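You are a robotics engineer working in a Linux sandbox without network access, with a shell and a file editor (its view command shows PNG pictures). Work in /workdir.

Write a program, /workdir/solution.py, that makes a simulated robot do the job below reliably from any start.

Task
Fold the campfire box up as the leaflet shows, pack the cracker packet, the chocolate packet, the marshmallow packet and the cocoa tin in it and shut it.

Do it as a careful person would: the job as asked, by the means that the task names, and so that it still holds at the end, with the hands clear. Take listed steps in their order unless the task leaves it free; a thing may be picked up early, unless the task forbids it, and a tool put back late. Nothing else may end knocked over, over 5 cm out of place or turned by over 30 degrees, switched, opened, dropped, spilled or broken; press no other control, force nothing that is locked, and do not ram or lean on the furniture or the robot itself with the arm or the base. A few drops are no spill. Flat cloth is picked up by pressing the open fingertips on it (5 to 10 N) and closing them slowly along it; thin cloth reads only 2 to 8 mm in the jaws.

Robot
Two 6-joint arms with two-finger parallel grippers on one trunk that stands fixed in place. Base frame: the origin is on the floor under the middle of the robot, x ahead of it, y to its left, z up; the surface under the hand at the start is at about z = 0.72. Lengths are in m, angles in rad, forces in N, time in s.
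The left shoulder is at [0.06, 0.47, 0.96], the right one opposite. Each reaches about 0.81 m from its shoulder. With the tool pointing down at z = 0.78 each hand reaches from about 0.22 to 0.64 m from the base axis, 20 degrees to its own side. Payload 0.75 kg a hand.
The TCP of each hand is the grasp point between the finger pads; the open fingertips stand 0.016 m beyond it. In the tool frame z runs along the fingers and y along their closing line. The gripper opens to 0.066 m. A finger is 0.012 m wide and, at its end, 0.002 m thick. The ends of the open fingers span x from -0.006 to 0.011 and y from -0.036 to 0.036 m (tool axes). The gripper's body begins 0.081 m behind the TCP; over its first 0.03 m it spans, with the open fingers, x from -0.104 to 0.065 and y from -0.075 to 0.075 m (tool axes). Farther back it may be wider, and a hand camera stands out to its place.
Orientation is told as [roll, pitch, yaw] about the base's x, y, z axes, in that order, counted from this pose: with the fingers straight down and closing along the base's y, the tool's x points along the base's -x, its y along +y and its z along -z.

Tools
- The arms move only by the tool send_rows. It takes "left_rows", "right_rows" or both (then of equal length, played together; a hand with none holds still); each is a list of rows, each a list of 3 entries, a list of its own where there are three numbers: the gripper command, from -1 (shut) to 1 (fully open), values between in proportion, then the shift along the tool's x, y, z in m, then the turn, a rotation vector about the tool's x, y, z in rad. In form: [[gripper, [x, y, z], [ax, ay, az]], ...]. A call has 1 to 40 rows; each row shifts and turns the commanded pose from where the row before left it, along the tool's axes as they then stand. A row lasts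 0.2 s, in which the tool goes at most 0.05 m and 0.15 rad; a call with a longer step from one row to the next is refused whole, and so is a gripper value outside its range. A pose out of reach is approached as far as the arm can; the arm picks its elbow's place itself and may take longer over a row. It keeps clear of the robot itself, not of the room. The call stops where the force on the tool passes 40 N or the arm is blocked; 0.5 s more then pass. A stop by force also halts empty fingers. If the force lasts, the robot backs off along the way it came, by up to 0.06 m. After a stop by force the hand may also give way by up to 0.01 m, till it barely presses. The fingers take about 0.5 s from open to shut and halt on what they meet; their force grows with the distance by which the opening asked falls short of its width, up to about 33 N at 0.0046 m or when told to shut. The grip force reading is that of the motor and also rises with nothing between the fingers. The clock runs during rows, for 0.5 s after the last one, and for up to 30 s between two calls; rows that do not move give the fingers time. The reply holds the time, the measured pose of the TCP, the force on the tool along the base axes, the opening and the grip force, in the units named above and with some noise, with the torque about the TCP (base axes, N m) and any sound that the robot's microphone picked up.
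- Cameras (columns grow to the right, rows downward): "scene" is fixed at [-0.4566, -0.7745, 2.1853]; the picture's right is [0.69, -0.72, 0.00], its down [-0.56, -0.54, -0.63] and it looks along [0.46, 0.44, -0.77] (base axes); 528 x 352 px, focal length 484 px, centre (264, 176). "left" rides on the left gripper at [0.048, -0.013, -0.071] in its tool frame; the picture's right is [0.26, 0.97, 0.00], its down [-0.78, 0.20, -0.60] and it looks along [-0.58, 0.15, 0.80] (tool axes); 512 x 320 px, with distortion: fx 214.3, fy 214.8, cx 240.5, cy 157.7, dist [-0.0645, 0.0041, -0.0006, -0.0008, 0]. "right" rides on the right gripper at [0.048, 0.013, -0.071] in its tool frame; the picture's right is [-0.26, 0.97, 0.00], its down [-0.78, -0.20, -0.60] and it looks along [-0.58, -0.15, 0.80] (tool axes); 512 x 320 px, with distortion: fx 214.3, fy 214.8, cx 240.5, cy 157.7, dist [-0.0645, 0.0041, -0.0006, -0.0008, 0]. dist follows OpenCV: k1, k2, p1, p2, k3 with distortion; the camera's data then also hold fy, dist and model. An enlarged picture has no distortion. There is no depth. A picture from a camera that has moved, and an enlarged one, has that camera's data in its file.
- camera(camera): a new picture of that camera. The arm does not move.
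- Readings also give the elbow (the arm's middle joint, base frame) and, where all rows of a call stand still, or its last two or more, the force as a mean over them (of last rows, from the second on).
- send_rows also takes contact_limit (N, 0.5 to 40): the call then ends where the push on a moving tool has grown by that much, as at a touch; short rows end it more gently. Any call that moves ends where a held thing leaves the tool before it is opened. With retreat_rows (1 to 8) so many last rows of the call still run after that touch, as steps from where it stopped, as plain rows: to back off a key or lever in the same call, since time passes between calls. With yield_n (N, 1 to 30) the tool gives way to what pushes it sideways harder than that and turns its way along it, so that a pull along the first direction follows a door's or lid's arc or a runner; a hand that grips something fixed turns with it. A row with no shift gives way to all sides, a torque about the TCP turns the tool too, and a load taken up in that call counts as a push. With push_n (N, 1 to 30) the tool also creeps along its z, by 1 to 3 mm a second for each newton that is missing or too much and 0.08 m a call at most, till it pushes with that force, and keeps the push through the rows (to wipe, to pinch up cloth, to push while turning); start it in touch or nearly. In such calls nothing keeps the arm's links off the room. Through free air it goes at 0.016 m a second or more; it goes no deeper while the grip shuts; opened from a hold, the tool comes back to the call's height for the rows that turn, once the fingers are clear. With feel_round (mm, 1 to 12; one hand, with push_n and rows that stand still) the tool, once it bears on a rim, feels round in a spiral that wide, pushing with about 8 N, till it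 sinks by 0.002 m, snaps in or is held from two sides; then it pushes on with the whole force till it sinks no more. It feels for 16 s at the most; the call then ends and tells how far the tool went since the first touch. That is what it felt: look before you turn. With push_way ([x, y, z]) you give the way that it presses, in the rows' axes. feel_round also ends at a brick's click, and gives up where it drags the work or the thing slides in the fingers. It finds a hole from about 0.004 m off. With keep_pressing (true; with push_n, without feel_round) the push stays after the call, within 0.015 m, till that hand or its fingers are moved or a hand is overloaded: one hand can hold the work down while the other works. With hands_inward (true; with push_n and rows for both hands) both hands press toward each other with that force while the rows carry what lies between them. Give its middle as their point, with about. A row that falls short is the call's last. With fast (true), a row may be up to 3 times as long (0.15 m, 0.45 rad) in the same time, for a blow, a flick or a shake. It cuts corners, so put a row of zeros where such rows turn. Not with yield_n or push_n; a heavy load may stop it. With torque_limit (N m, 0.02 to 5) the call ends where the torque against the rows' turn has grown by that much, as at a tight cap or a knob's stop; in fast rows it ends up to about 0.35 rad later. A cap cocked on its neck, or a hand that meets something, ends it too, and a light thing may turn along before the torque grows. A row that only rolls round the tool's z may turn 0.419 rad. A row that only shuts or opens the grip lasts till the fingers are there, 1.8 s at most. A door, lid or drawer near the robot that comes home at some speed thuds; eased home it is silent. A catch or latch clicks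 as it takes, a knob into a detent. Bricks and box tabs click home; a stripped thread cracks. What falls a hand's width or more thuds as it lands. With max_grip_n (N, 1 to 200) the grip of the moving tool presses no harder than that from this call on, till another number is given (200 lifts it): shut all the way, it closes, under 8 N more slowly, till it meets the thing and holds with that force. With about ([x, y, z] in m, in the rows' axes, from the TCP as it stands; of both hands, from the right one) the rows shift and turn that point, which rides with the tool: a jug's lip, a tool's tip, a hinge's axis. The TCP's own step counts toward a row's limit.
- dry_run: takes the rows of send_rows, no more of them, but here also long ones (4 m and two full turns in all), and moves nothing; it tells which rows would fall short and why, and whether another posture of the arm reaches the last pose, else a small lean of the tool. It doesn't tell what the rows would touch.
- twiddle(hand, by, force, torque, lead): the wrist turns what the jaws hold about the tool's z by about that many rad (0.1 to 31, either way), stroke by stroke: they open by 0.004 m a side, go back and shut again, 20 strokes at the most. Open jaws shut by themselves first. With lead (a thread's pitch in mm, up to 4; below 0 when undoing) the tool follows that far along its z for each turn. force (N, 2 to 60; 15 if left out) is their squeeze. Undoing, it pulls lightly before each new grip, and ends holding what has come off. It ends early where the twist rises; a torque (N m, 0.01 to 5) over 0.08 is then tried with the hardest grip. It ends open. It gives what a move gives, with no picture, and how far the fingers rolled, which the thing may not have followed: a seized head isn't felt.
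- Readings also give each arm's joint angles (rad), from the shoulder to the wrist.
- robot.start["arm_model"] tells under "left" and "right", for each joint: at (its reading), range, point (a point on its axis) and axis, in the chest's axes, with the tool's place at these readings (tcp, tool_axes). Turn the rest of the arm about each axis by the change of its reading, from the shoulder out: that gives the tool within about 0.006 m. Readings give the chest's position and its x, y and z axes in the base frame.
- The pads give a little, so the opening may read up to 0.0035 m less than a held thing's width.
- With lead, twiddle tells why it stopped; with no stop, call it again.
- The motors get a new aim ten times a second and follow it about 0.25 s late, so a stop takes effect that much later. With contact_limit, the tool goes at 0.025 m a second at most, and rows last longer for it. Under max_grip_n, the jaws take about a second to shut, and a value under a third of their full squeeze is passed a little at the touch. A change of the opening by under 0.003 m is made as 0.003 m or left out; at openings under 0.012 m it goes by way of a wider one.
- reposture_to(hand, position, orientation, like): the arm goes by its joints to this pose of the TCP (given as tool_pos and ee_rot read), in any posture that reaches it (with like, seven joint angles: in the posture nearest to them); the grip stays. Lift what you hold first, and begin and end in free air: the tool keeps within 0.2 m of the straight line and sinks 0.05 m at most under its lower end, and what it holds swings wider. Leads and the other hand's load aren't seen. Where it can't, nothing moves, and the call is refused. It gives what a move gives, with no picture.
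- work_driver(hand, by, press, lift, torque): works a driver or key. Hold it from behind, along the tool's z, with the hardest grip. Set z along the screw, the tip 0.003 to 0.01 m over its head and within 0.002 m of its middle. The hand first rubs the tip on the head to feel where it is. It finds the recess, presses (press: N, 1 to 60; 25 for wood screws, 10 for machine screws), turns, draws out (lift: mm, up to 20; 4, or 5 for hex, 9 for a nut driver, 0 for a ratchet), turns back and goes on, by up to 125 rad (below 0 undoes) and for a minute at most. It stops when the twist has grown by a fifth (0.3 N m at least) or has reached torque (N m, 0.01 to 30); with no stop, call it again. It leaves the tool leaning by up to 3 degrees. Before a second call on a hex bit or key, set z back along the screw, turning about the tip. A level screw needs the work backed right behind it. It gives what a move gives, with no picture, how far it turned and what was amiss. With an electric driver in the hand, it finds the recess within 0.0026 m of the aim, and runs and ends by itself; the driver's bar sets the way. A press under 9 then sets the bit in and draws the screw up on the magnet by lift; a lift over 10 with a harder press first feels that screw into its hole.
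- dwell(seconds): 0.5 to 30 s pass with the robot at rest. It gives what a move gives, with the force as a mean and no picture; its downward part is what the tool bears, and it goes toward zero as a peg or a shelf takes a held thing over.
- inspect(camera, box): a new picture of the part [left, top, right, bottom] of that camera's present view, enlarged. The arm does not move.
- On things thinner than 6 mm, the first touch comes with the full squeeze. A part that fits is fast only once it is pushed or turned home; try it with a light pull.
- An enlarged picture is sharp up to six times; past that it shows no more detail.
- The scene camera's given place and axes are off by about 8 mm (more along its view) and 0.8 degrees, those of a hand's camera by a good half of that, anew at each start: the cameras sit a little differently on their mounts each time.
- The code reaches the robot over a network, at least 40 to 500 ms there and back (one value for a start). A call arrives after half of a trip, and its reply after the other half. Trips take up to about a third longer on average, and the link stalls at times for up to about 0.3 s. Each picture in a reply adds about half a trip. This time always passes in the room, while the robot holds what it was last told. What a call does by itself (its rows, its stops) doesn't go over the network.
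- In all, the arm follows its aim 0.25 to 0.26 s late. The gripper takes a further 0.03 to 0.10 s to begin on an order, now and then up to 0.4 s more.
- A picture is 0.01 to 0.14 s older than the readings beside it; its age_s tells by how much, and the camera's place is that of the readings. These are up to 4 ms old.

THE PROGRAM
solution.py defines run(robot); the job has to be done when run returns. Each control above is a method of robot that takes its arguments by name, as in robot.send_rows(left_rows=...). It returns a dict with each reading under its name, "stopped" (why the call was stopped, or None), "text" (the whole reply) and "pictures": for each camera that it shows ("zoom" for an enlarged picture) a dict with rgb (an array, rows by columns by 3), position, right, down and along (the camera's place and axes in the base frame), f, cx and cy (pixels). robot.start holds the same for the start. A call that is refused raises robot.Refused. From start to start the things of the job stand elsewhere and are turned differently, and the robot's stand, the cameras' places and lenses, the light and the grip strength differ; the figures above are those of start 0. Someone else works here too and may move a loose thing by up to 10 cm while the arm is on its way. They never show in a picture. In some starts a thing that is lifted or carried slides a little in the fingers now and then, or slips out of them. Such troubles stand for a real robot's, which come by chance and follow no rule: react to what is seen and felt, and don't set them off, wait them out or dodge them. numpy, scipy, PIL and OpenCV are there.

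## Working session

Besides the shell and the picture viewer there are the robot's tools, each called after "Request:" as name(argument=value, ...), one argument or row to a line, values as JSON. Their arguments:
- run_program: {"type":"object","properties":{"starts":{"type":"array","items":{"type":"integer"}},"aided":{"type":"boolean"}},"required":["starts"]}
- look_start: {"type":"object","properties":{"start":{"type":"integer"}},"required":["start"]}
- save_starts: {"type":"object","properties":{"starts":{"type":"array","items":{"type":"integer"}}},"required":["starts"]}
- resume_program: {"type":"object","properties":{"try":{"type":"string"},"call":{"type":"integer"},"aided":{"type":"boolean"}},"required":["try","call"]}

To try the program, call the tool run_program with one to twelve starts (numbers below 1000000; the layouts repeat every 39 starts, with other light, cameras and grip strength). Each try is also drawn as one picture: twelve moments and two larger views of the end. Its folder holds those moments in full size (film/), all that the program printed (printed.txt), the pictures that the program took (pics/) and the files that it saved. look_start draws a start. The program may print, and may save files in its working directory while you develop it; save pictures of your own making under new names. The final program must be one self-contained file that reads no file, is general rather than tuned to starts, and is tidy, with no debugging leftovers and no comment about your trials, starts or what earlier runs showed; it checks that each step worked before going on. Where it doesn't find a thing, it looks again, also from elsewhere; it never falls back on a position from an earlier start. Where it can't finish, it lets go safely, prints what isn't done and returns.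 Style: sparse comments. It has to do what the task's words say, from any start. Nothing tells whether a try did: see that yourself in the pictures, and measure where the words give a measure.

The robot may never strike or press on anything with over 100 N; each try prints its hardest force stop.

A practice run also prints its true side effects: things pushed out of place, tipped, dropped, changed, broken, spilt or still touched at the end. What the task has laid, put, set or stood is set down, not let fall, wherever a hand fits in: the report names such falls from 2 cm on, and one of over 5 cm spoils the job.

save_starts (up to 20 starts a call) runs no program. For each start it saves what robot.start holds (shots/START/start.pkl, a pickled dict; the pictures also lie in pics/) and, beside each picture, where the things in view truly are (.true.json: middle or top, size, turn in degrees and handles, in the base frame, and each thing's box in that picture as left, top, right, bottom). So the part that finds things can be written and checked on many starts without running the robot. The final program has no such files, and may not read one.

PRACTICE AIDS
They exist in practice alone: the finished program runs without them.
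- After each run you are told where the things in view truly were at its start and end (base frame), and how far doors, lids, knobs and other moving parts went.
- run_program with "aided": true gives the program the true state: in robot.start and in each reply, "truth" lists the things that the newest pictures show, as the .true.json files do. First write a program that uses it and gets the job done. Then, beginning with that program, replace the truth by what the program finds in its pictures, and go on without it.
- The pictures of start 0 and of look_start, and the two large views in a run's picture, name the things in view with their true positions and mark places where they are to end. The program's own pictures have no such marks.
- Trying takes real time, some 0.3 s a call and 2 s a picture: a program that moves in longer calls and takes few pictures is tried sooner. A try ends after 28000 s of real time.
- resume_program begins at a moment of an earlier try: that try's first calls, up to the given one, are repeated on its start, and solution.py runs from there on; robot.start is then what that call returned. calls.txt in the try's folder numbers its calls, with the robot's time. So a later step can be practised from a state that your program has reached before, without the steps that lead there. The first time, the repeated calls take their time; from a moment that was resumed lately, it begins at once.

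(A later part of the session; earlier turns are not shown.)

```bash
cd /workdir; sed -n 1,75p runs/070_start2/out.txt | sed -E 's/ (iw|wt|fw|l?r?[fb]e|[lr]s)=-?[0-9]+//g' | cut -c1-150 | grep -v travel | tail -62
```

```text
#462 983 move l A[-17.7 2.8 -2.5] B[41.7 0.2] o59.5 S9 F[6 -6 23] T-0.77  b[4 -1 1]  
#463 grip A[-17.7 2.7] B[41.7 0.4] o59.4 S12 Fz26 lf=1 b[4 -1 1]  
#464 990 move l A[-17.6 3.0 10.0] B[39.8 13.1] o58.3 S12 F[5 -7 24] T-0.98 lf=19 b[4 -1 1]  
#465 grip A[-17.7 3.0] B[39.7 13.2] o58.3 S11 Fz25 lf=19 b[4 -1 1]  
#466 998 move l A[-17.8 3.4 19.0] B[36.0 21.9] o56.9 S10 F[8 -8 26] T-0.92 lf=31 b[4 -1 1]  
#467 grip A[-17.9 3.3] B[35.9 21.9] o56.9 S10 Fz25 lf=32 b[4 -1 1]  
#468 1005 move l A[-15.9 3.6 27.0] B[31.5 27.8] o53.2 S8 F[9 -10 26] T-0.70 lf=42 b[4 -1 1]  
#469 grip A[-11.4 3.2] B[32.6 26.1] o49.6 S9 Fz26 lf=39 b[4 -1 1]  
#470 1008 move l A[-11.7 3.4 34.4] B[28.2 30.8] o48.4 S5 F[11 -12 28] T-0.76 lf=48 b[4 -1 1]  
#471 grip A[-8.7 3.6] B[28.8 29.6] o45.6 S9 Fz25 lf=45 b[3 -2 -0]  
#472 1017 let_go l A[-10.2 3.3 14.1] B[53.4 19.2] o65.5 S0 F[-4 6 7] T-0.13 lf=22 b[4 -4 -0]  
#473 1018 let_go l A[-5.5 24.0 14.2] B[58.3 40.2] o65.8 S0 F[-4 6 -5] T0.00 lf=22 b[4 -4 -0]  
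  VIEW 475 left ok n41 1.00 front=90 top=90 inner=89 flap=17 | lf=22 b[4 -2 0]
#476 1023 fold l[-1 312 56] e[-0.5 1.3 0.1] F[-5 3 2] o66 lf=22 b[4 -2 0]  
#477 1025 seat l A[-20.4 7.5 0.4] B[45.4 8.0] o65.8 S0 F[2 -3 3] T0.01 lf=22 b[4 -2 0]  
#478 1026 seat l A[-22.2 3.1 0.3] B[43.3 3.4] o65.5 S0 F[4 -8 6] T-0.13 lf=22 b[4 -2 0]  
#479 1028 seat l A[-22.2 2.8 0.2] B[43.2 3.1] o65.4 S0 F[3 -5 24] T-0.79 lf=22 b[4 -2 0]  
#480 1029 seat l A[-22.2 2.9 0.1] B[43.2 3.0] o65.4 S0 F[1 -1 22] T-0.63 lf=22 b[4 -2 0]  
#481 1030 move l A[-22.3 3.0 0.2] B[43.2 3.2] o65.5 S0 F[4 -6 19] T-0.71 lf=22 b[4 -2 0]  
#482 grip A[-22.3 2.9] B[37.5 3.0] o59.8 S2 Fz20 lf=22 b[4 -2 0]  
#483 1032 move l A[-22.3 3.0 0.2] B[37.5 3.1] o59.8 S9 F[5 -6 22] T-0.52 lf=22 b[4 -2 0]  
#484 grip A[-22.3 2.9] B[37.4 3.0] o59.7 S10 Fz22 lf=22 b[4 -2 0]  
#485 1040 move l A[-22.4 3.1 9.8] B[34.2 12.9] o57.4 S7 F[3 -6 19] T-0.69 lf=38 b[4 -2 0]  
#486 grip A[-22.3 3.1] B[34.1 13.0] o57.3 S6 Fz18 lf=38 b[4 -2 0]  
#487 1047 move l A[-22.5 3.3 18.8] B[28.9 20.8] o54.3 S7 F[4 -6 18] T-0.67 lf=52 b[4 -2 0]  
#488 grip A[-22.4 3.3] B[28.7 20.8] o54.1 S6 Fz18 lf=53 b[4 -2 0]  
#489 1054 move l A[-21.0 3.8 27.0] B[23.1 26.3] o49.5 S6 F[5 -7 20] T-0.53 lf=65 b[4 -2 0]  
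#490 grip A[-20.7 3.6] B[23.1 26.1] o49.3 S6 Fz20 lf=64 b[4 -2 0]  
#491 1061 move l A[-19.5 4.1 38.0] B[13.7 30.0] o42.1 S2 F[5 -6 18] T-0.39 lf=83 b[4 -2 0]  
#492 1063 move l A[-19.5 3.4 29.1] B[17.9 24.2] o42.8 S0 F[2 1 17] T-0.06 lf=76 b[4 -2 0]  
#493 grip A[-19.0 3.6] B[15.9 22.7] o39.8 S0 Fz14 lf=80 b[4 -2 0]  
#494 1065 move l A[-19.1 3.6 38.1] B[10.7 27.0] o37.9 S0 F[8 -7 22] T-0.61 lf=90 b[4 -2 0]  
#495 grip A[-15.8 3.6] B[11.6 25.5] o35.1 S0 Fz22 lf=84 b[5 -6 0]  
#496 1068 move l A[-15.8 3.5 38.7] B[11.7 25.5] o35.2 S0 F[11 -11 26] T-0.58 lf=84 b[5 -6 0]  
#497 grip A[-15.6 3.2] B[4.8 19.7] o26.2 S0 Fz20 lf=99 b[5 -6 0]  
#498 1073 let_go l A[-15.3 3.1 14.2] B[48.1 19.2] o65.4 S0 F[-2 4 9] T-0.17 lf=51 b[5 -6 0]  
#499 1075 let_go l A[-9.7 22.7 14.6] B[54.2 39.3] o66.0 S0 F[-3 4 -6] T0.01 lf=51 b[5 -6 0]  
  VIEW 501 left ok n40 0.98 front=90 top=90 inner=89 flap=50 | lf=51 b[2 -0 -0]
CHECKPOINT flap 501
  VIEW 503 left ok n76 0.99 front=90 top=90 inner=89 flap=50 | lf=51 b[3 2 -0]
#504 1085 fold l[-101 236 29] e[-1.3 1.4 -2.4] F[-5 4 2] o66 lf=51 b[3 2 -0]  
#505 1086 seat l A[-21.4 9.1 -3.4] B[44.5 5.1] o66.0 S0 F[-2 -1 3] T0.16 lf=51 b[3 2 -0]  
#506 1087 seat l A[-20.4 4.3 -3.5] B[45.5 0.3] o66.0 S0 F[-1 -1 15] T0.75 lf=51 b[3 2 -0]  
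#507 1089 seat l A[-20.0 4.3 -3.7] B[45.3 0.1] o65.5 S0 F[0 1 37] T1.34 lf=51 b[3 2 -0]  
#508 1090 seat l A[-19.9 3.6 -2.9] B[45.6 0.2] o65.5 S0 F[1 1 20] T0.48 lf=51 b[3 2 -0]  
#509 1091 seat l A[-20.0 3.2 -2.5] B[46.0 0.4] o66.0 S0 F[3 2 22] T-0.92 lf=51 b[3 2 -0]  
#510 1092 move l A[-20.0 3.2 -2.3] B[45.8 0.5] o65.8 S0 F[6 3 22] T-0.95 lf=51 b[3 2 -0]  
#511 grip A[-19.4 3.1] B[41.8 0.6] o61.3 S9 Fz22 lf=51 b[3 2 -0]  
#512 1095 move l A[-19.5 3.0 -2.3] B[41.7 0.5] o61.3 S9 F[7 4 26] T-0.89 lf=51 b[3 2 -0]  
#513 grip A[-19.5 3.0] B[41.6 0.7] o61.2 S12 Fz25 lf=51 b[3 2 -0]  
#514 1102 move l A[-19.5 3.0 9.3] B[33.7 11.7] o53.9 S0 F[3 2 19] T-0.62 lf=51 b[2 2 -0]  
#515 grip A[-18.4 3.2] B[28.1 10.9] o47.1 S0 Fz19 lf=51 b[2 2 -0]  
#516 1106 let_go l A[-20.8 3.3 9.4] B[43.8 14.0] o65.5 S0 F[-5 -4 8] T-0.18 lf=51 b[4 1 -0]  
#517 1108 let_go l A[-15.5 23.2 10.1] B[49.3 34.8] o65.8 S0 F[-4 -3 -5] T0.00 lf=51 b[4 1 -0]  
  VIEW 519 left ok n95 0.99 front=90 top=90 inner=89 flap=50 | lf=51 b[3 2 -0]
#520 1113 fold l[-99 236 30] e[0.4 1.0 -0.6] F[1 -1 3] o66 lf=51 b[3 2 -0]  
#521 1115 seat l A[-20.8 8.7 -3.6] B[44.9 4.6] o65.8 S0 F[-1 -2 3] T0.18 lf=51 b[3 2 -0]  
#522 1116 seat l A[-20.0 4.2 -3.6] B[45.7 0.1] o65.8 S0 F[0 2 11] T0.46 lf=51 b[3 2 -0]  
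#523 1118 seat l A[-19.8 4.1 -3.6] B[45.6 -0.0] o65.5 S0 F[-1 -1 34] T1.25 lf=51 b[3 2 -0]  
#524 1119 seat l A[-19.5 3.4 -3.0] B[45.8 0.0] o65.4 S0 F[1 2 22] T0.53 lf=51 b[3 2 -0]  
#525 1120 seat l A[-19.8 2.8 -2.4] B[45.6 0.0] o65.5 S0 F[4 2 20] T-0.69 lf=51 b[3 2 -0]  
#526 1120 move l A[-19.8 2.7 -2.2] B[45.7 0.2] o65.5 S0 F[6 4 25] T-0.98 lf=51 b[3 2 -0]  
```

```bash
cd /workdir; sed -E 's/ (iw|wt|fw|l?r?[fb]e|[lr]s|lf)=-?[0-9]+//g' runs/070_start2/out.txt | cut -c1-120 | grep -vE "travel|seat" | awk '/^#6(0[0-9]|1[0-9]|2[0-7]) |^#7(0[5-9]|[1-3][0-9]) /||/VIEW 6[0-2]|VIEW 7/' ; sed -E 's/ (iw|wt|fw|l?r?[fb]e|[lr]s|[lr]lw)=-?[0-9]+//g' runs/072_start2/out.txt | cut -c1-170 | tail -32
```

```text
#603 1271 move l A[-48.7 3.6 22.5] B[10.7 28.1] o64.3 S0 F[8 4 26] T-1.01 llw=83 b[3 -0 -0]  
#604 grip A[-48.7 3.5] B[10.7 28.2] o64.3 S0 Fz26 llw=83 b[3 -0 -0]  
#605 1274 move l A[-49.1 3.5 32.1] B[5.0 37.4] o63.8 S0 F[10 5 26] T-0.98 llw=89 b[3 -0 -0]  
#606 grip A[-48.9 3.5] B[4.9 37.4] o63.6 S0 Fz26 llw=89 b[3 -0 -0]  
#607 1276 move l A[-49.1 3.6 35.0] B[2.6 39.8] o63.1 S0 F[12 7 26] T-0.89 llw=90 b[3 -0 -0]  
#608 grip A[-48.4 3.7] B[-1.8 36.0] o56.7 S0 Fz23 llw=100 b[3 -0 -0]  
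#609 1278 move l A[-48.3 3.5 35.2] B[-2.7 35.7] o55.8 S0 F[12 7 25] T-0.76 llw=102 b[3 -0 -0]  
#610 grip A[-47.9 3.7] B[-6.8 32.6] o50.3 S0 Fz22 llw=109 b[3 -0 -0]  
#611 1280 move l A[-47.9 3.5 35.6] B[-8.0 32.0] o49.0 S0 F[12 7 26] T-0.75 llw=111 b[3 -0 -0]  
#612 grip A[-47.4 3.5] B[-12.9 28.1] o42.4 S0 Fz21 llw=120 b[3 -0 -0]  
#613 1282 move l A[-47.5 3.3 35.8] B[-13.5 27.7] o41.8 S0 F[13 7 26] T-0.70 llw=121 b[3 -0 -0]  
#614 grip A[-47.3 3.6] B[-17.5 24.8] o36.6 S0 Fz21 llw=128 b[3 -0 -0]  
#615 1284 move l A[-47.5 3.6 35.9] B[-18.7 24.4] o35.5 S0 F[14 9 27] T-0.62 llw=130 b[3 -0 -0]  
#616 grip A[-46.7 3.6] B[-23.5 20.1] o28.5 S0 Fz22 llw=143 b[3 -0 -0]  
#617 1286 move l A[-46.9 3.5 35.6] B[-24.2 19.7] o27.8 S0 F[12 6 26] T-0.53 llw=145 b[3 -0 -0]  
#618 grip A[-46.5 3.6] B[-28.3 16.5] o22.3 S0 Fz24 llw=154 b[3 -0 -0]  
#619 1288 flatten l A[-48.5 3.4 30.1] B[-29.9 14.2] o21.5 S0 F[2 -0 19] T0.21 llw=158 b[4 -1 -0]  
#620 1289 flatten l A[-52.4 3.4 21.8] B[-31.7 11.7] o22.3 S0 F[0 -2 12] T0.20 llw=162 b[6 -2 -0]  
#621 1290 flatten l A[-54.5 3.4 15.8] B[-33.0 9.5] o22.3 S0 F[-0 -2 12] T0.22 llw=166 b[8 -2 -0]  
#622 1291 flatten l A[-56.4 3.3 13.9] B[-34.8 8.7] o22.2 S0 F[0 -2 14] T0.17 llw=168 b[9 -3 -0]  
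#624 1315 let_go l A[-61.0 3.3 13.3] B[3.1 18.4] o65.8 S0 F[-7 -5 6] T-0.10 llw=101 b[12 -3 -0]  
#625 1317 let_go l A[-57.6 22.9 13.9] B[6.3 38.7] o65.8 S0 F[-7 -5 -5] T0.00 llw=101 b[11 -2 -0]  
  VIEW 627 left ok n88 1.00 front=90 top=90 inner=89 flap=50 lw=99 | llw=101 b[2 -1 0]
  VIEW 629 left ok n49 0.98 front=90 top=90 inner=89 flap=50 lw=99 rw=4 | llw=101 b[4 -1 0]
#705 1468 let_go l A[-16.5 21.7 13.9] B[47.6 37.5] o66.0 S0 F[1 -0 -5] T0.17 llw=101 rlw=78 b[6 -3 -0]  
  VIEW 707 left ok n69 0.99 front=90 top=90 inner=89 flap=50 lw=99 rw=80 | llw=101 rlw=78 b[4 -1 0]
#708 1473 fold l[73 236 52] e[-0.6 1.0 -3.6] F[-3 2 1] o66 llw=101 rlw=78 b[4 -1 0]  
#713 1481 move l A[-45.6 3.4 32.5] B[8.8 38.0] o64.5 S0 F[-4 -1 29] T-1.12 llw=101 rlw=82 b[4 -1 0]  
#714 grip A[-45.5 3.4] B[8.8 38.2] o64.5 S0 Fz28 llw=101 rlw=82 b[4 -1 0]  
#715 1483 move l A[-45.6 3.6 36.4] B[6.2 41.7] o64.3 S0 F[0 -1 22] T-0.85 llw=101 rlw=83 b[4 -1 0]  
#716 grip A[-44.7 3.7] B[-0.3 36.1] o55.0 S0 Fz17 llw=101 rlw=98 b[4 -1 0]  
#717 1485 move l A[-44.8 3.5 36.5] B[-0.8 36.2] o54.8 S0 F[-2 0 22] T-0.74 llw=101 rlw=98 b[4 -1 0]  
#718 grip A[-44.4 3.7] B[-6.3 31.6] o47.3 S0 Fz16 llw=101 rlw=108 b[4 -1 0]  
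#719 1487 move l A[-44.4 3.6 36.5] B[-6.2 31.8] o47.4 S0 F[2 0 18] T-0.62 llw=101 rlw=108 b[4 -1 0]  
#720 grip A[-43.9 3.6] B[-11.3 27.4] o40.4 S0 Fz17 llw=101 rlw=118 b[4 -1 0]  
#721 1490 move l A[-43.8 3.5 36.5] B[-11.7 27.3] o40.0 S0 F[-1 0 22] T-0.60 llw=101 rlw=118 b[4 -1 0]  
#722 grip A[-43.8 3.9] B[-15.8 24.3] o34.7 S0 Fz18 llw=101 rlw=126 b[4 -1 0]  
#723 1492 move l A[-43.8 3.8 36.2] B[-15.7 24.4] o34.8 S0 F[3 0 19] T-0.51 llw=101 rlw=126 b[4 -1 0]  
#724 grip A[-42.7 3.6] B[-21.5 19.1] o26.2 S0 Fz18 llw=101 rlw=142 b[4 -1 0]  
#725 1494 move l A[-42.7 3.5 36.5] B[-21.8 19.0] o26.0 S0 F[2 1 20] T-0.42 llw=101 rlw=142 b[4 -1 0]  
#726 grip A[-42.3 3.7] B[-27.8 14.4] o18.0 S0 Fz18 llw=101 rlw=157 b[4 -1 0]  
#727 1496 flatten l A[-42.3 3.8 30.7] B[-27.4 12.6] o17.3 S0 F[1 -1 21] T-0.01 llw=101 rlw=160 b[4 -1 0]  
#728 1497 flatten l A[-43.3 3.6 22.6] B[-26.6 10.6] o18.1 S0 F[0 -2 13] T0.10 llw=101 rlw=163 b[4 -1 0]  
#729 1498 flatten l A[-43.7 3.2 16.5] B[-26.4 8.3] o18.0 S0 F[1 -1 14] T0.13 llw=101 rlw=167 b[4 -1 0]  
#730 1499 flatten l A[-43.7 3.3 14.3] B[-26.3 7.7] o18.0 S0 F[-1 -3 15] T0.13 llw=101 rlw=169 b[4 -1 0]  
#732 1523 let_go l A[-45.8 3.0 13.7] B[18.0 18.6] o65.7 S0 F[-10 -5 19] T-0.42 llw=101 rlw=101 b[2 -1 0]  
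#733 1525 let_go l A[-42.0 22.3 13.8] B[21.6 37.9] o65.5 S0 F[-0 -1 -7] T0.17 llw=101 rlw=101 b[3 -2 0]  
  VIEW 735 left ok n67 0.97 front=90 top=90 inner=89 flap=50 lw=99 rw=108 | llw=101 rlw=101 b[4 0 -0]
#760 1581 trace l A[-11.7 107.3 -43.8] B[35.5 61.9] o65.5 S0 F[7 -6 3] T-0.20 bw=90 l=14 b[5 -1 0]  
#761 1582 trace l A[-22.0 104.9 -43.6] B[25.6 59.6] o65.7 S0 F[7 -6 5] T-0.15 bw=90 l=25 b[5 -1 0]  
#762 1583 trace l A[-31.7 99.5 -43.5] B[15.8 54.5] o65.5 S0 F[7 -6 2] T-0.14 bw=90 l=35 b[5 -1 0]  
#763 1584 trace l A[-37.9 94.8 -43.5] B[9.8 49.6] o65.7 S0 F[8 -5 5] T-0.05 bw=90 l=43 b[5 -1 0]  
#764 1585 trace l A[-45.8 89.7 -43.5] B[1.9 44.5] o65.7 S0 F[7 -5 4] T-0.12 bw=90 l=51 lf=51 b[5 -1 0]  
#765 1588 lay_lid r[-2 -158 84] e[-1.7 -1.4 -1.9] F[3 2 -5] o40 bw=90 l=46 b[2 -15 2]  
#766 1589 trace l A[-46.2 84.8 -43.8] B[1.4 39.2] o66.0 S0 F[5 -7 5] T0.02 bw=90 l=46 b[2 -15 2]  
#767 1590 trace l A[-46.5 80.7 -43.9] B[1.1 35.0] o66.0 S0 F[6 -8 5] T-0.00 bw=90 l=50 lf=51 b[2 -15 2]  
#768 1591 trace l A[-46.0 76.2 -44.1] B[1.4 30.3] o66.0 S0 F[4 -7 6] T-0.04 bw=90 l=54 lf=51 b[2 -15 2]  
#769 1592 trace l A[-45.2 75.0 -44.3] B[2.0 28.9] o66.0 S0 F[-1 2 6] T-0.05 bw=90 l=54 lf=51 b[3 -16 2]  
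#770 1592 trace l A[-43.6 72.3 -44.2] B[3.7 26.3] o66.0 S0 F[-1 3 5] T-0.01 bw=90 l=56 lf=51 b[3 -16 2]  
CHECKPOINT laid 770
  VIEW 771 right ok n59 0.82 front=90 top=90 inner=89 back=89 lid=66 flap=50 lw=101 rw=102 | bw=90 l=56 lf=51 b[6 -2 0]
NOTE lid 56.05076638006934
#772 1595 tuck_flap r[-0 -83 160] e[-0.2 -0.5 0.9] F[-7 -4 0] o0 bw=90 l=56 lf=51 b[6 -2 0]  
#773 1597 tuck_flap r[1 -77 138] e[0.5 -1.2 -0.2] F[2 0 3] o0 bw=90 l=57 lf=51 b[6 -2 0]  
#774 1598 tuck_flap r[-0 -78 118] e[-0.4 0.2 -1.0] F[1 -1 4] o0 bw=90 l=61 lf=63 b[6 -1 0]  
#775 1600 tuck_flap r[-3 -74 100] e[-3.2 2.7 -1.0] F[3 -1 5] o0 bw=90 l=66 lf=72 b[4 5 -1]  
#776 1601 tuck_flap r[-6 -64 90] e[-6.2 9.2 1.6] F[-5 -8 4] o0 bw=88 l=71 lf=86 b[3 11 -2]  
#777 1602 tuck_flap r[-7 -58 85] e[-6.9 12.2 3.3] F[-5 -8 2] o0 bw=86 l=76 lf=84 b[3 16 -2]  
#778 1603 tuck_flap r[-7 -61 78] e[-7.1 10.8 2.8] F[2 -4 5] o0 l A[-31.7 65.9 -43.5] B[16.2 20.5] o66.0 S0 F[13 -7 7] T0.11 bw=86 l=79 lf=84 b[5 13 -3]  
#779 1605 tuck_flap r[-6 -65 71] e[-5.9 10.2 4.5] F[0 -6 7] o0 l A[-32.3 65.7 -43.5] B[15.6 20.3] o66.0 S1 F[13 -6 8] T0.12 bw=86 l=79 lf=84 b[6 12 -3]  
#780 1606 tuck_flap r[-8 -65 63] e[-7.5 11.1 3.0] F[2 -4 5] o0 l A[-33.4 65.4 -43.8] B[14.2 19.8] o66.0 S0 F[11 -5 7] T0.02 bw=86 l=80 lf=90 b[6 11 -4]  
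#781 1607 tuck_flap r[-8 -65 56] e[-8.0 12.3 2.6] F[2 -2 3] o0 l A[-34.7 63.4 -43.9] B[12.9 17.6] o66.0 S0 F[9 -4 8] T0.08 bw=86 l=82 lf=93 b[5 10 -4]  
#782 1610 tuck_flap r[1 -62 102] e[0.8 -0.5 0.6] F[-5 -3 1] o0 bw=87 l=83 lf=92 b[1 -6 0]  
#783 1612 tuck_flap r[-2 -63 48] e[-2.4 -2.1 -4.5] F[2 2 5] o0 bw=88 l=95 lf=85 b[1 -6 0]  
#784 1614 withdraw l A[-25.3 93.4 -43.7] B[22.3 47.9] o65.8 S0 F[-6 6 -6] T-0.02 bw=88 l=95 lf=85 b[1 -6 0]  
#786 1621 lift_off r[-4 -65 66] e[-1.8 -1.9 -1.8] F[0 1 -5] o0 bw=88 l=95 lf=85 b[1 -7 0]  
CHECKPOINT shut 786
#787 1627 travel:park l A[510.4 209.3 0.0] B[570.6 209.3] o65.8 S0 F[2 6 0] T-0.03 l=95 lf=85 b[1 -7 0]  
#788 1631 travel:park r[-342 -152 231] e[1.2 -0.8 1.3] F[1 7 -1] o0 l=95 lf=85 b[1 -7 0]  
l=95 lf=85
```

```bash
cd /workdir && wc -l src/*.py && cat src/a_geo.py src/b_shapes.py src/c_view.py
```

```text
  113 src/a_geo.py
   92 src/b_shapes.py
  109 src/c_view.py
   91 src/d_fit.py
  160 src/e_world.py
  109 src/f_arm.py
  159 src/g_rig.py
  146 src/h_lever.py
   85 src/i_scout.py
  308 src/j_job.py
  176 src/k_pack.py
   13 src/m_job.py
 1561 total
from contextlib import suppress
from functools import lru_cache
from itertools import product

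import cv2
import numpy as np
from scipy.optimize import least_squares
from scipy.spatial import cKDTree
from scipy.spatial.transform import Rotation

HANDS = ('left', 'right')
TABLE = 0.72
UP = np.array([0, 0, 1.0])
DOWN_AXES = np.diag([-1.0, 1, -1])
TIP, TIP_X = 0.016, 0.0039
rad = np.radians


class Failed(Exception):
    pass


def rv(v):
    return cv2.Rodrigues(np.asarray(v, float))[0]


def rotvec(R):
    return Rotation.from_matrix(R).as_rotvec()


def ry(a):
    c, s = np.cos(a), np.sin(a)
    return np.array([[c, 0, s], [0, 1, 0], [-s, 0, c]])


def rz(a):
    c, s = np.cos(a), np.sin(a)
    return np.array([[c, -s, 0], [s, c, 0], [0, 0, 1]])


def cs(degrees):
    return np.cos(rad(degrees)), np.sin(rad(degrees))


def unit(v):
    v = np.asarray(v, float)
    return v / (np.linalg.norm(v, axis=-1, keepdims=True) + 1e-12)


def wrap(a):
    return (a + np.pi) % (2 * np.pi) - np.pi


def frame(z, x):
    z = unit(z)
    x = unit(np.asarray(x, float) - z * (z @ x))
    return np.stack([x, np.cross(z, x), z], 1)


UPPER, CRANK, FORE, HAND = 0.3, 0.0596, 0.3, 0.1997 + TIP
LOW = np.array([-3.05, -1.81, 0.035, -3.05, -1.83, -3.05])
HIGH = np.array([3.05, 1.22, 3.1, 3.05, 2.19, 3.05])
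STIFFNESS = np.array([65, 210, 300, 45, 60, 30.0])
FLEX = np.array([0, 0.002, 0.003, 0.035, 0.03, 0])


class Kin:
    """Poses are those of the point between the fingertips."""

    def __init__(self, shoulder):
        self.S = np.array(shoulder, float)

    def chain(self, q):
        A0 = rz(q[0])
        A1 = A0 @ ry(q[1])
        A2 = A1 @ ry(q[2])
        A3 = A2 @ rz(q[3])
        R = A3 @ ry(q[4]) @ rz(q[5])
        elbow = self.S + A1 @ [CRANK, 0, UPPER]
        wrist = elbow + A2[:, 2] * FORE
        return (wrist + R[:, 2] * HAND, R, np.array([self.S, self.S, elbow, wrist, wrist, wrist]),
                np.array([UP, A0[:, 1], A0[:, 1], A2[:, 2], A3[:, 1], R[:, 2]]))

    def fk(self, q):
        return self.chain(q)[:2]

    def levers(self, q):
        """The tip's motion per joint, and each joint's lever to the hand's weight."""
        p, R, points, axes = self.chain(q)
        return np.cross(axes, p - points), -np.cross(axes, p - 0.136 * R[:, 2] - points)[:, 2]

    def true(self, q, error):
        """The middle of the fingertips' ends, given the arm's six joint offsets and the shift of its shoulder."""
        p, R = self.fk(q + error[:6] + FLEX * self.levers(q)[1])
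        return p + error[6:9] + TIP_X * R[:, 0], R

    def solve(self, p, R, error, near=None):
        q = self.ik(p - error[6:9] - TIP_X * R[:, 0], R, near)
        return q - error[:6] - FLEX * self.levers(q)[1]

    def ik(self, p, R, near=None):
        w = p - R[:, 2] * HAND - self.S
        u, k = np.hypot(UPPER, CRANK), np.arctan2(CRANK, UPPER)
        e = np.arccos(np.clip((w @ w - u * u - FORE ** 2) / (2 * u * FORE), -1, 1))
        q0, q2 = np.arctan2(w[1], w[0]), e + k
        q1 = np.arctan2(np.hypot(w[0], w[1]), w[2]) - np.arctan2(FORE * np.sin(e), u + FORE * np.cos(e)) - k
        M = (rz(q0) @ ry(q1 + q2)).T @ R
        q = np.array([q0, q1, q2, np.arctan2(M[1, 2], M[0, 2]), np.arccos(np.clip(M[2, 2], -1, 1)),
                      np.arctan2(M[2, 1], -M[2, 0])])
        if near is None:
            return q
        flipped = np.r_[q[:3], q[3] + np.pi, -q[4], q[5] + np.pi]
        return min((near + wrap(c - near) for c in (q, flipped)), key=lambda c: np.abs(c - near).sum())
CARD = 0.003


class Solid:
    """A convex prism, given by its outline in mm, with points along its edges."""

    def __init__(self, outline, height, step=0.006):
        v = np.array(outline, float) / 1000
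        if np.sum(v[:, 0] * np.roll(v[:, 1], -1) - v[:, 1] * np.roll(v[:, 0], -1)) < 0:
            v = v[::-1]
        e = np.roll(v, -1, 0) - v
        self.outline, self.height = v, height
        out = np.c_[unit(e)[:, ::-1] * [1, -1], np.zeros(len(v))]
        self.normals = np.vstack([out, UP, -UP])
        self.offsets = np.r_[(out[:, :2] * v).sum(1), height, 0]
        rows = []
        for i in range(len(v)):
            a, b = np.r_[v[i], 0], np.r_[v[i] + e[i], 0]
            edges = [(a + UP * height, b + UP * height, out[i], UP), (a, b, out[i], -UP)]
            if height > 2 * CARD:
                edges.append((a, a + UP * height, out[i], out[i - 1]))
            for p, q, m, n in edges:
                count = max(1, round(np.linalg.norm(q - p) / step))
                rows += [(p + (q - p) * (k + 0.5) / count, unit(q - p), m, n) for k in range(count)]
        self.points, self.tangents, self.face1, self.face2 = np.array(rows).transpose(1, 0, 2)

    def rim(self, eye):
        sight = eye - self.points
        return (sight * self.face1).sum(1) * (sight * self.face2).sum(1) < 0

    def hit(self, eye, rays, within):
        rate = rays @ self.normals.T
        t = (self.offsets - self.normals @ eye) / np.where(rate == 0, 1e-12, rate)
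        return np.where(rate < 0, t, 0).max(1).clip(0) < np.where(rate >= 0, t, within).min(1)


def both(half):
    return half + [(-x, y) for x, y in half[::-1]]


def make_panels():
    """name: (solid, parent, point on the crease, way from the crease to the free edge), flat, lid toward +y."""
    table = {
        'base': (both([(91.5, -86.7), (91.5, 86.6)]), None, (0, 0), (0, 0)),
        'front': (both([(93.5, -136.6), (93.5, -86.7)]), 'base', (0, -86.7), (0, -1)),
        'top': (both([(89.5, -143.4), (89.5, -136.6)]), 'front', (0, -136.6), (0, -1)),
        'inner': (both([(86.5, -191), (89.5, -143.4)]), 'top', (0, -143.4), (0, -1)),
        'back': (both([(91.7, 86.6), (91.7, 136.6)]), 'base', (0, 86.6), (0, 1)),
        'lid': (both([(87, 136.6), (87, 299.5)]), 'back', (0, 136.6), (0, 1)),
        'flap': (both([(82.5, 299.5), (70.5, 341.5)]), 'lid', (0, 299.5), (0, 1)),
    }
    wing = [(87, 143.5), (93, 146), (103, 151.5), (112, 161), (120, 174), (129, 189), (129, 277), (87, 293)]
    for s in (-1, 1):
        for name, outline, parent, crease, way in (
                ('side', [(91.5, -83.3), (141.7, -83.3), (141.7, 83.3), (91.5, 83.3)], 'base', (91.5, 0), (s, 0)),
                ('front ear', [(95, -83.3), (140.3, -83.3), (140.3, -122.5), (130, -142.5), (95, -142.5)],
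                 ('side', s), (0, -83.3), (0, -1)),
                ('back ear', [(95, 83.3), (140.3, 83.3), (140.3, 121.5), (130, 141), (95, 141)],
                 ('side', s), (0, 83.3), (0, 1)),
                ('wing', wing, 'lid', (87, 0), (s, 0)),
                ('tab', [(34, -191), (67, -191), (67, -194), (34, -194)], 'inner', (0, 0), (0, 0))):
            table[name, s] = ([(s * x, y) for x, y in outline], parent, (s * crease[0], crease[1]), way)
    return {name: (Solid(outline, CARD), parent, np.r_[np.array(crease) / 1000, CARD / 2], np.r_[way, 0.0])
            for name, (outline, parent, crease, way) in table.items()}


PANELS = make_panels()
CREASES = [name for name, panel in PANELS.items() if panel[3].any()]


def pose_panels(place, angles):
    poses = {None: (np.r_[place[:2], TABLE], rz(place[2]))}
    angle = dict(zip(CREASES, angles))
    for name, (_, parent, crease, way) in PANELS.items():
        p, R = poses[parent]
        if angle.get(name):
            Q = R @ rv(np.array([way[1], -way[0], 0]) * angle[name])
            p, R = p + (R - Q) @ crease, Q
        poses[name] = p, R
    return [(PANELS[name][0], *poses[name]) for name in PANELS]


class Item:
    def __init__(self, length, width, height, round_=False):
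        self.length, self.width, self.height, self.round = length / 1000, width / 1000, height / 1000, round_
        outline = ([np.multiply(cs(a), width / 2) for a in range(0, 360, 18)] if round_
                   else both([(length / 2, -width / 2), (length / 2, width / 2)]))
        self.solid = Solid(outline, self.height, 0.004)


ITEMS = {'cracker packet': Item(105, 54, 28), 'chocolate packet': Item(90, 40, 18),
         'marshmallow packet': Item(58, 52, 28), 'cocoa tin': Item(45, 45, 28, True)}
def sample(image, uv):
    flat = uv.reshape(-1, uv.shape[-2], 2).astype('f4')
    out = cv2.remap(image, flat[..., 0], flat[..., 1], cv2.INTER_LINEAR)
    return out.reshape(uv.shape[:-1] + image.shape[2:])


def corners(box):
    return np.stack(np.meshgrid(*np.transpose(box)), -1).reshape(-1, 3)


class View:
    """A picture without distortion; hand and q tell where a hand's camera was."""

    def __init__(self, picture, hand=None, q=None):
        self.hand, self.q = hand, q
        self.eye = np.array(picture['position'], float)
        self.axes = frame(picture['along'], picture['right'])
        self.f, self.centre = picture['f'], np.array([picture['cx'], picture['cy']], float)
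        rgb = np.asarray(picture['rgb'], 'f4')
        if picture.get('dist') is not None:
            matrix = lambda fy: np.array([[self.f, 0, self.centre[0]], [0, fy, self.centre[1]], [0, 0, 1]])
            given = matrix(picture.get('fy', self.f))
            self.centre = self.centre + (30, 20)
            maps = cv2.initUndistortRectifyMap(given, np.array(picture['dist'], float), None, matrix(self.f),
                                               (rgb.shape[1] + 60, rgb.shape[0] + 40), cv2.CV_32FC1)
            rgb = cv2.remap(rgb, *maps, cv2.INTER_CUBIC)
        self.rgb = cv2.GaussianBlur(rgb, (0, 0), 0.7).clip(0, 255)

    def mask(self, bodies, camera):
        """Blacks out convex bodies, each given by its corners."""
        mask = np.zeros(self.rgb.shape[:2], 'u1')
        for body in bodies:
            cv2.fillConvexPoly(mask, cv2.convexHull(np.int32(self.project(body, camera).clip(-2000, 2000))), 1)
        self.rgb[mask > 0] = 0

    def pixels(self, local):
        return local[..., :2] / np.maximum(local[..., 2:], 1e-3) * self.f + self.centre

    def project(self, points, camera):
        return self.pixels((points - camera[0]) @ camera[1])

    def rays(self, uv, camera):
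        return np.concatenate([(uv - self.centre) / self.f, np.ones(uv.shape[:-1] + (1,))], -1) @ camera[1].T

    def inside(self, uv, border=3):
        return ((uv > border) & (uv < np.array(self.rgb.shape[1::-1]) - border)).all(-1)


def covered(solids, eye, rays, within=np.inf):
    return np.any([np.zeros(len(rays))] + [solid.hit((eye - p) @ R, rays @ R, within) for solid, p, R in solids], 0)


def silhouette(view, camera, solids, screens):
    """Which edge points of the solids stand against the background, and their outward normals in the picture."""
    rim = np.concatenate([solid.rim((camera[0] - p) @ R) for solid, p, R in solids])
    points = edge_points(solids)
    tangents = np.vstack([solid.tangents @ R.T for solid, _, R in solids])
    outward = np.vstack([(solid.face1 + solid.face2) @ R.T for solid, _, R in solids])
    uv = view.project(points, camera)
    along = view.project(points + tangents * 1e-3, camera) - uv
    index = np.flatnonzero(rim & view.inside(uv) & (np.linalg.norm(along, axis=1) > 0.05)
                           & ((points - camera[0]) @ camera[1][:, 2] > 0.03))
    uv, normal = uv[index], unit(along[index])[:, ::-1] * [1, -1]
    normal *= np.sign(((view.project(points[index] + outward[index] * 1e-4, camera) - uv) * normal).sum(1))[:, None]
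    free = ~np.any([covered(solids, camera[0], view.rays(uv + normal * d, camera)) for d in (1, 5)], 0)
    free &= ~covered(screens, camera[0], points[index] + UP * 0.002 - camera[0], 0.98)
    return index[free], normal[free]


def edge_points(solids):
    return np.vstack([solid.points @ R.T + p for solid, p, R in solids])


def finger_outline(opening):
    """Points on the fingertips' silhouettes in tool axes, the edges' directions and points within the fingers."""
    rows = []
    for s in (-1, 1):
        half = opening * 500 - 0.4
        for a, b, count in (((8.9, 0, 0), (-1.1, 0, 0), 5), ((-1.1, 0, 0), (-10.9, 3.4, -20), 8),
                            ((8.9, 2.1, 0), (13.3, 10, -20), 8)):
            a, b, within = (np.add(v, (0, half, 0)) * (1, s, 1) / 1000 for v in (a, b, (1, 2, -8)))
            rows += [(a + (b - a) * t, unit(b - a), within) for t in np.linspace(0.2, 0.8 if count == 5 else 1, count)]
    return np.array(rows).transpose(1, 0, 2)


def find_mount(view, tip, axes, opening):
    """The camera's true place in tool axes, from where the open fingertips show, and the misfit in pixels."""
    points, tangents, within = finger_outline(opening)
    given, turn = (view.eye - tip) @ axes, axes.T @ view.axes
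    bright = view.rgb.max(2)
    pixels = lambda p, m: view.project(p, (given + m[:3], turn @ rv([0, 0, m[3]])))
    m, prior = np.zeros(4), np.array([0.005, 0.005, 0.005, 0.006])
    for reach in (4, 3, 2, 2):
        uv = pixels(points, m)
        normal = unit(pixels(points + tangents * 1e-3, m) - uv)[:, ::-1] * [1, -1]
        normal *= np.sign(((uv - pixels(within, m)) * normal).sum(1))[:, None]
        if reach == 4:
            shifts = np.mgrid[-30:31, -30:31].reshape(2, -1).T[:, None]
            level = np.log(bright + 25)
            for part in np.split(np.arange(len(uv)), 2):
                at, n = uv[part] + shifts, 3 * normal[part]
                uv[part] += shifts[(sample(level, at + n) - sample(level, at - n)).clip(-1, 0.5).mean(1).argmax()]
        steps = np.arange(-reach, reach + 0.1, 0.25)
        profile = sample(bright, uv[:, None] + steps[:, None] * normal[:, None])
        rise = profile[:, 4:] - profile[:, :-4]
        seen, clear = uv + normal * steps[rise.argmax(1) + 2][:, None], rise.max(1) > 6
        misfit = lambda m: ((pixels(points, m) - seen) * normal).sum(1)[clear]
        m = least_squares(lambda m: np.r_[misfit(m) / 0.4, m / prior], m, loss='soft_l1', x_scale=prior).x
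    return given + m[:3], turn @ rv([0, 0, m[3]]), np.sqrt((np.sum(misfit(m) ** 2) + (~clear).sum()) / len(clear))
```

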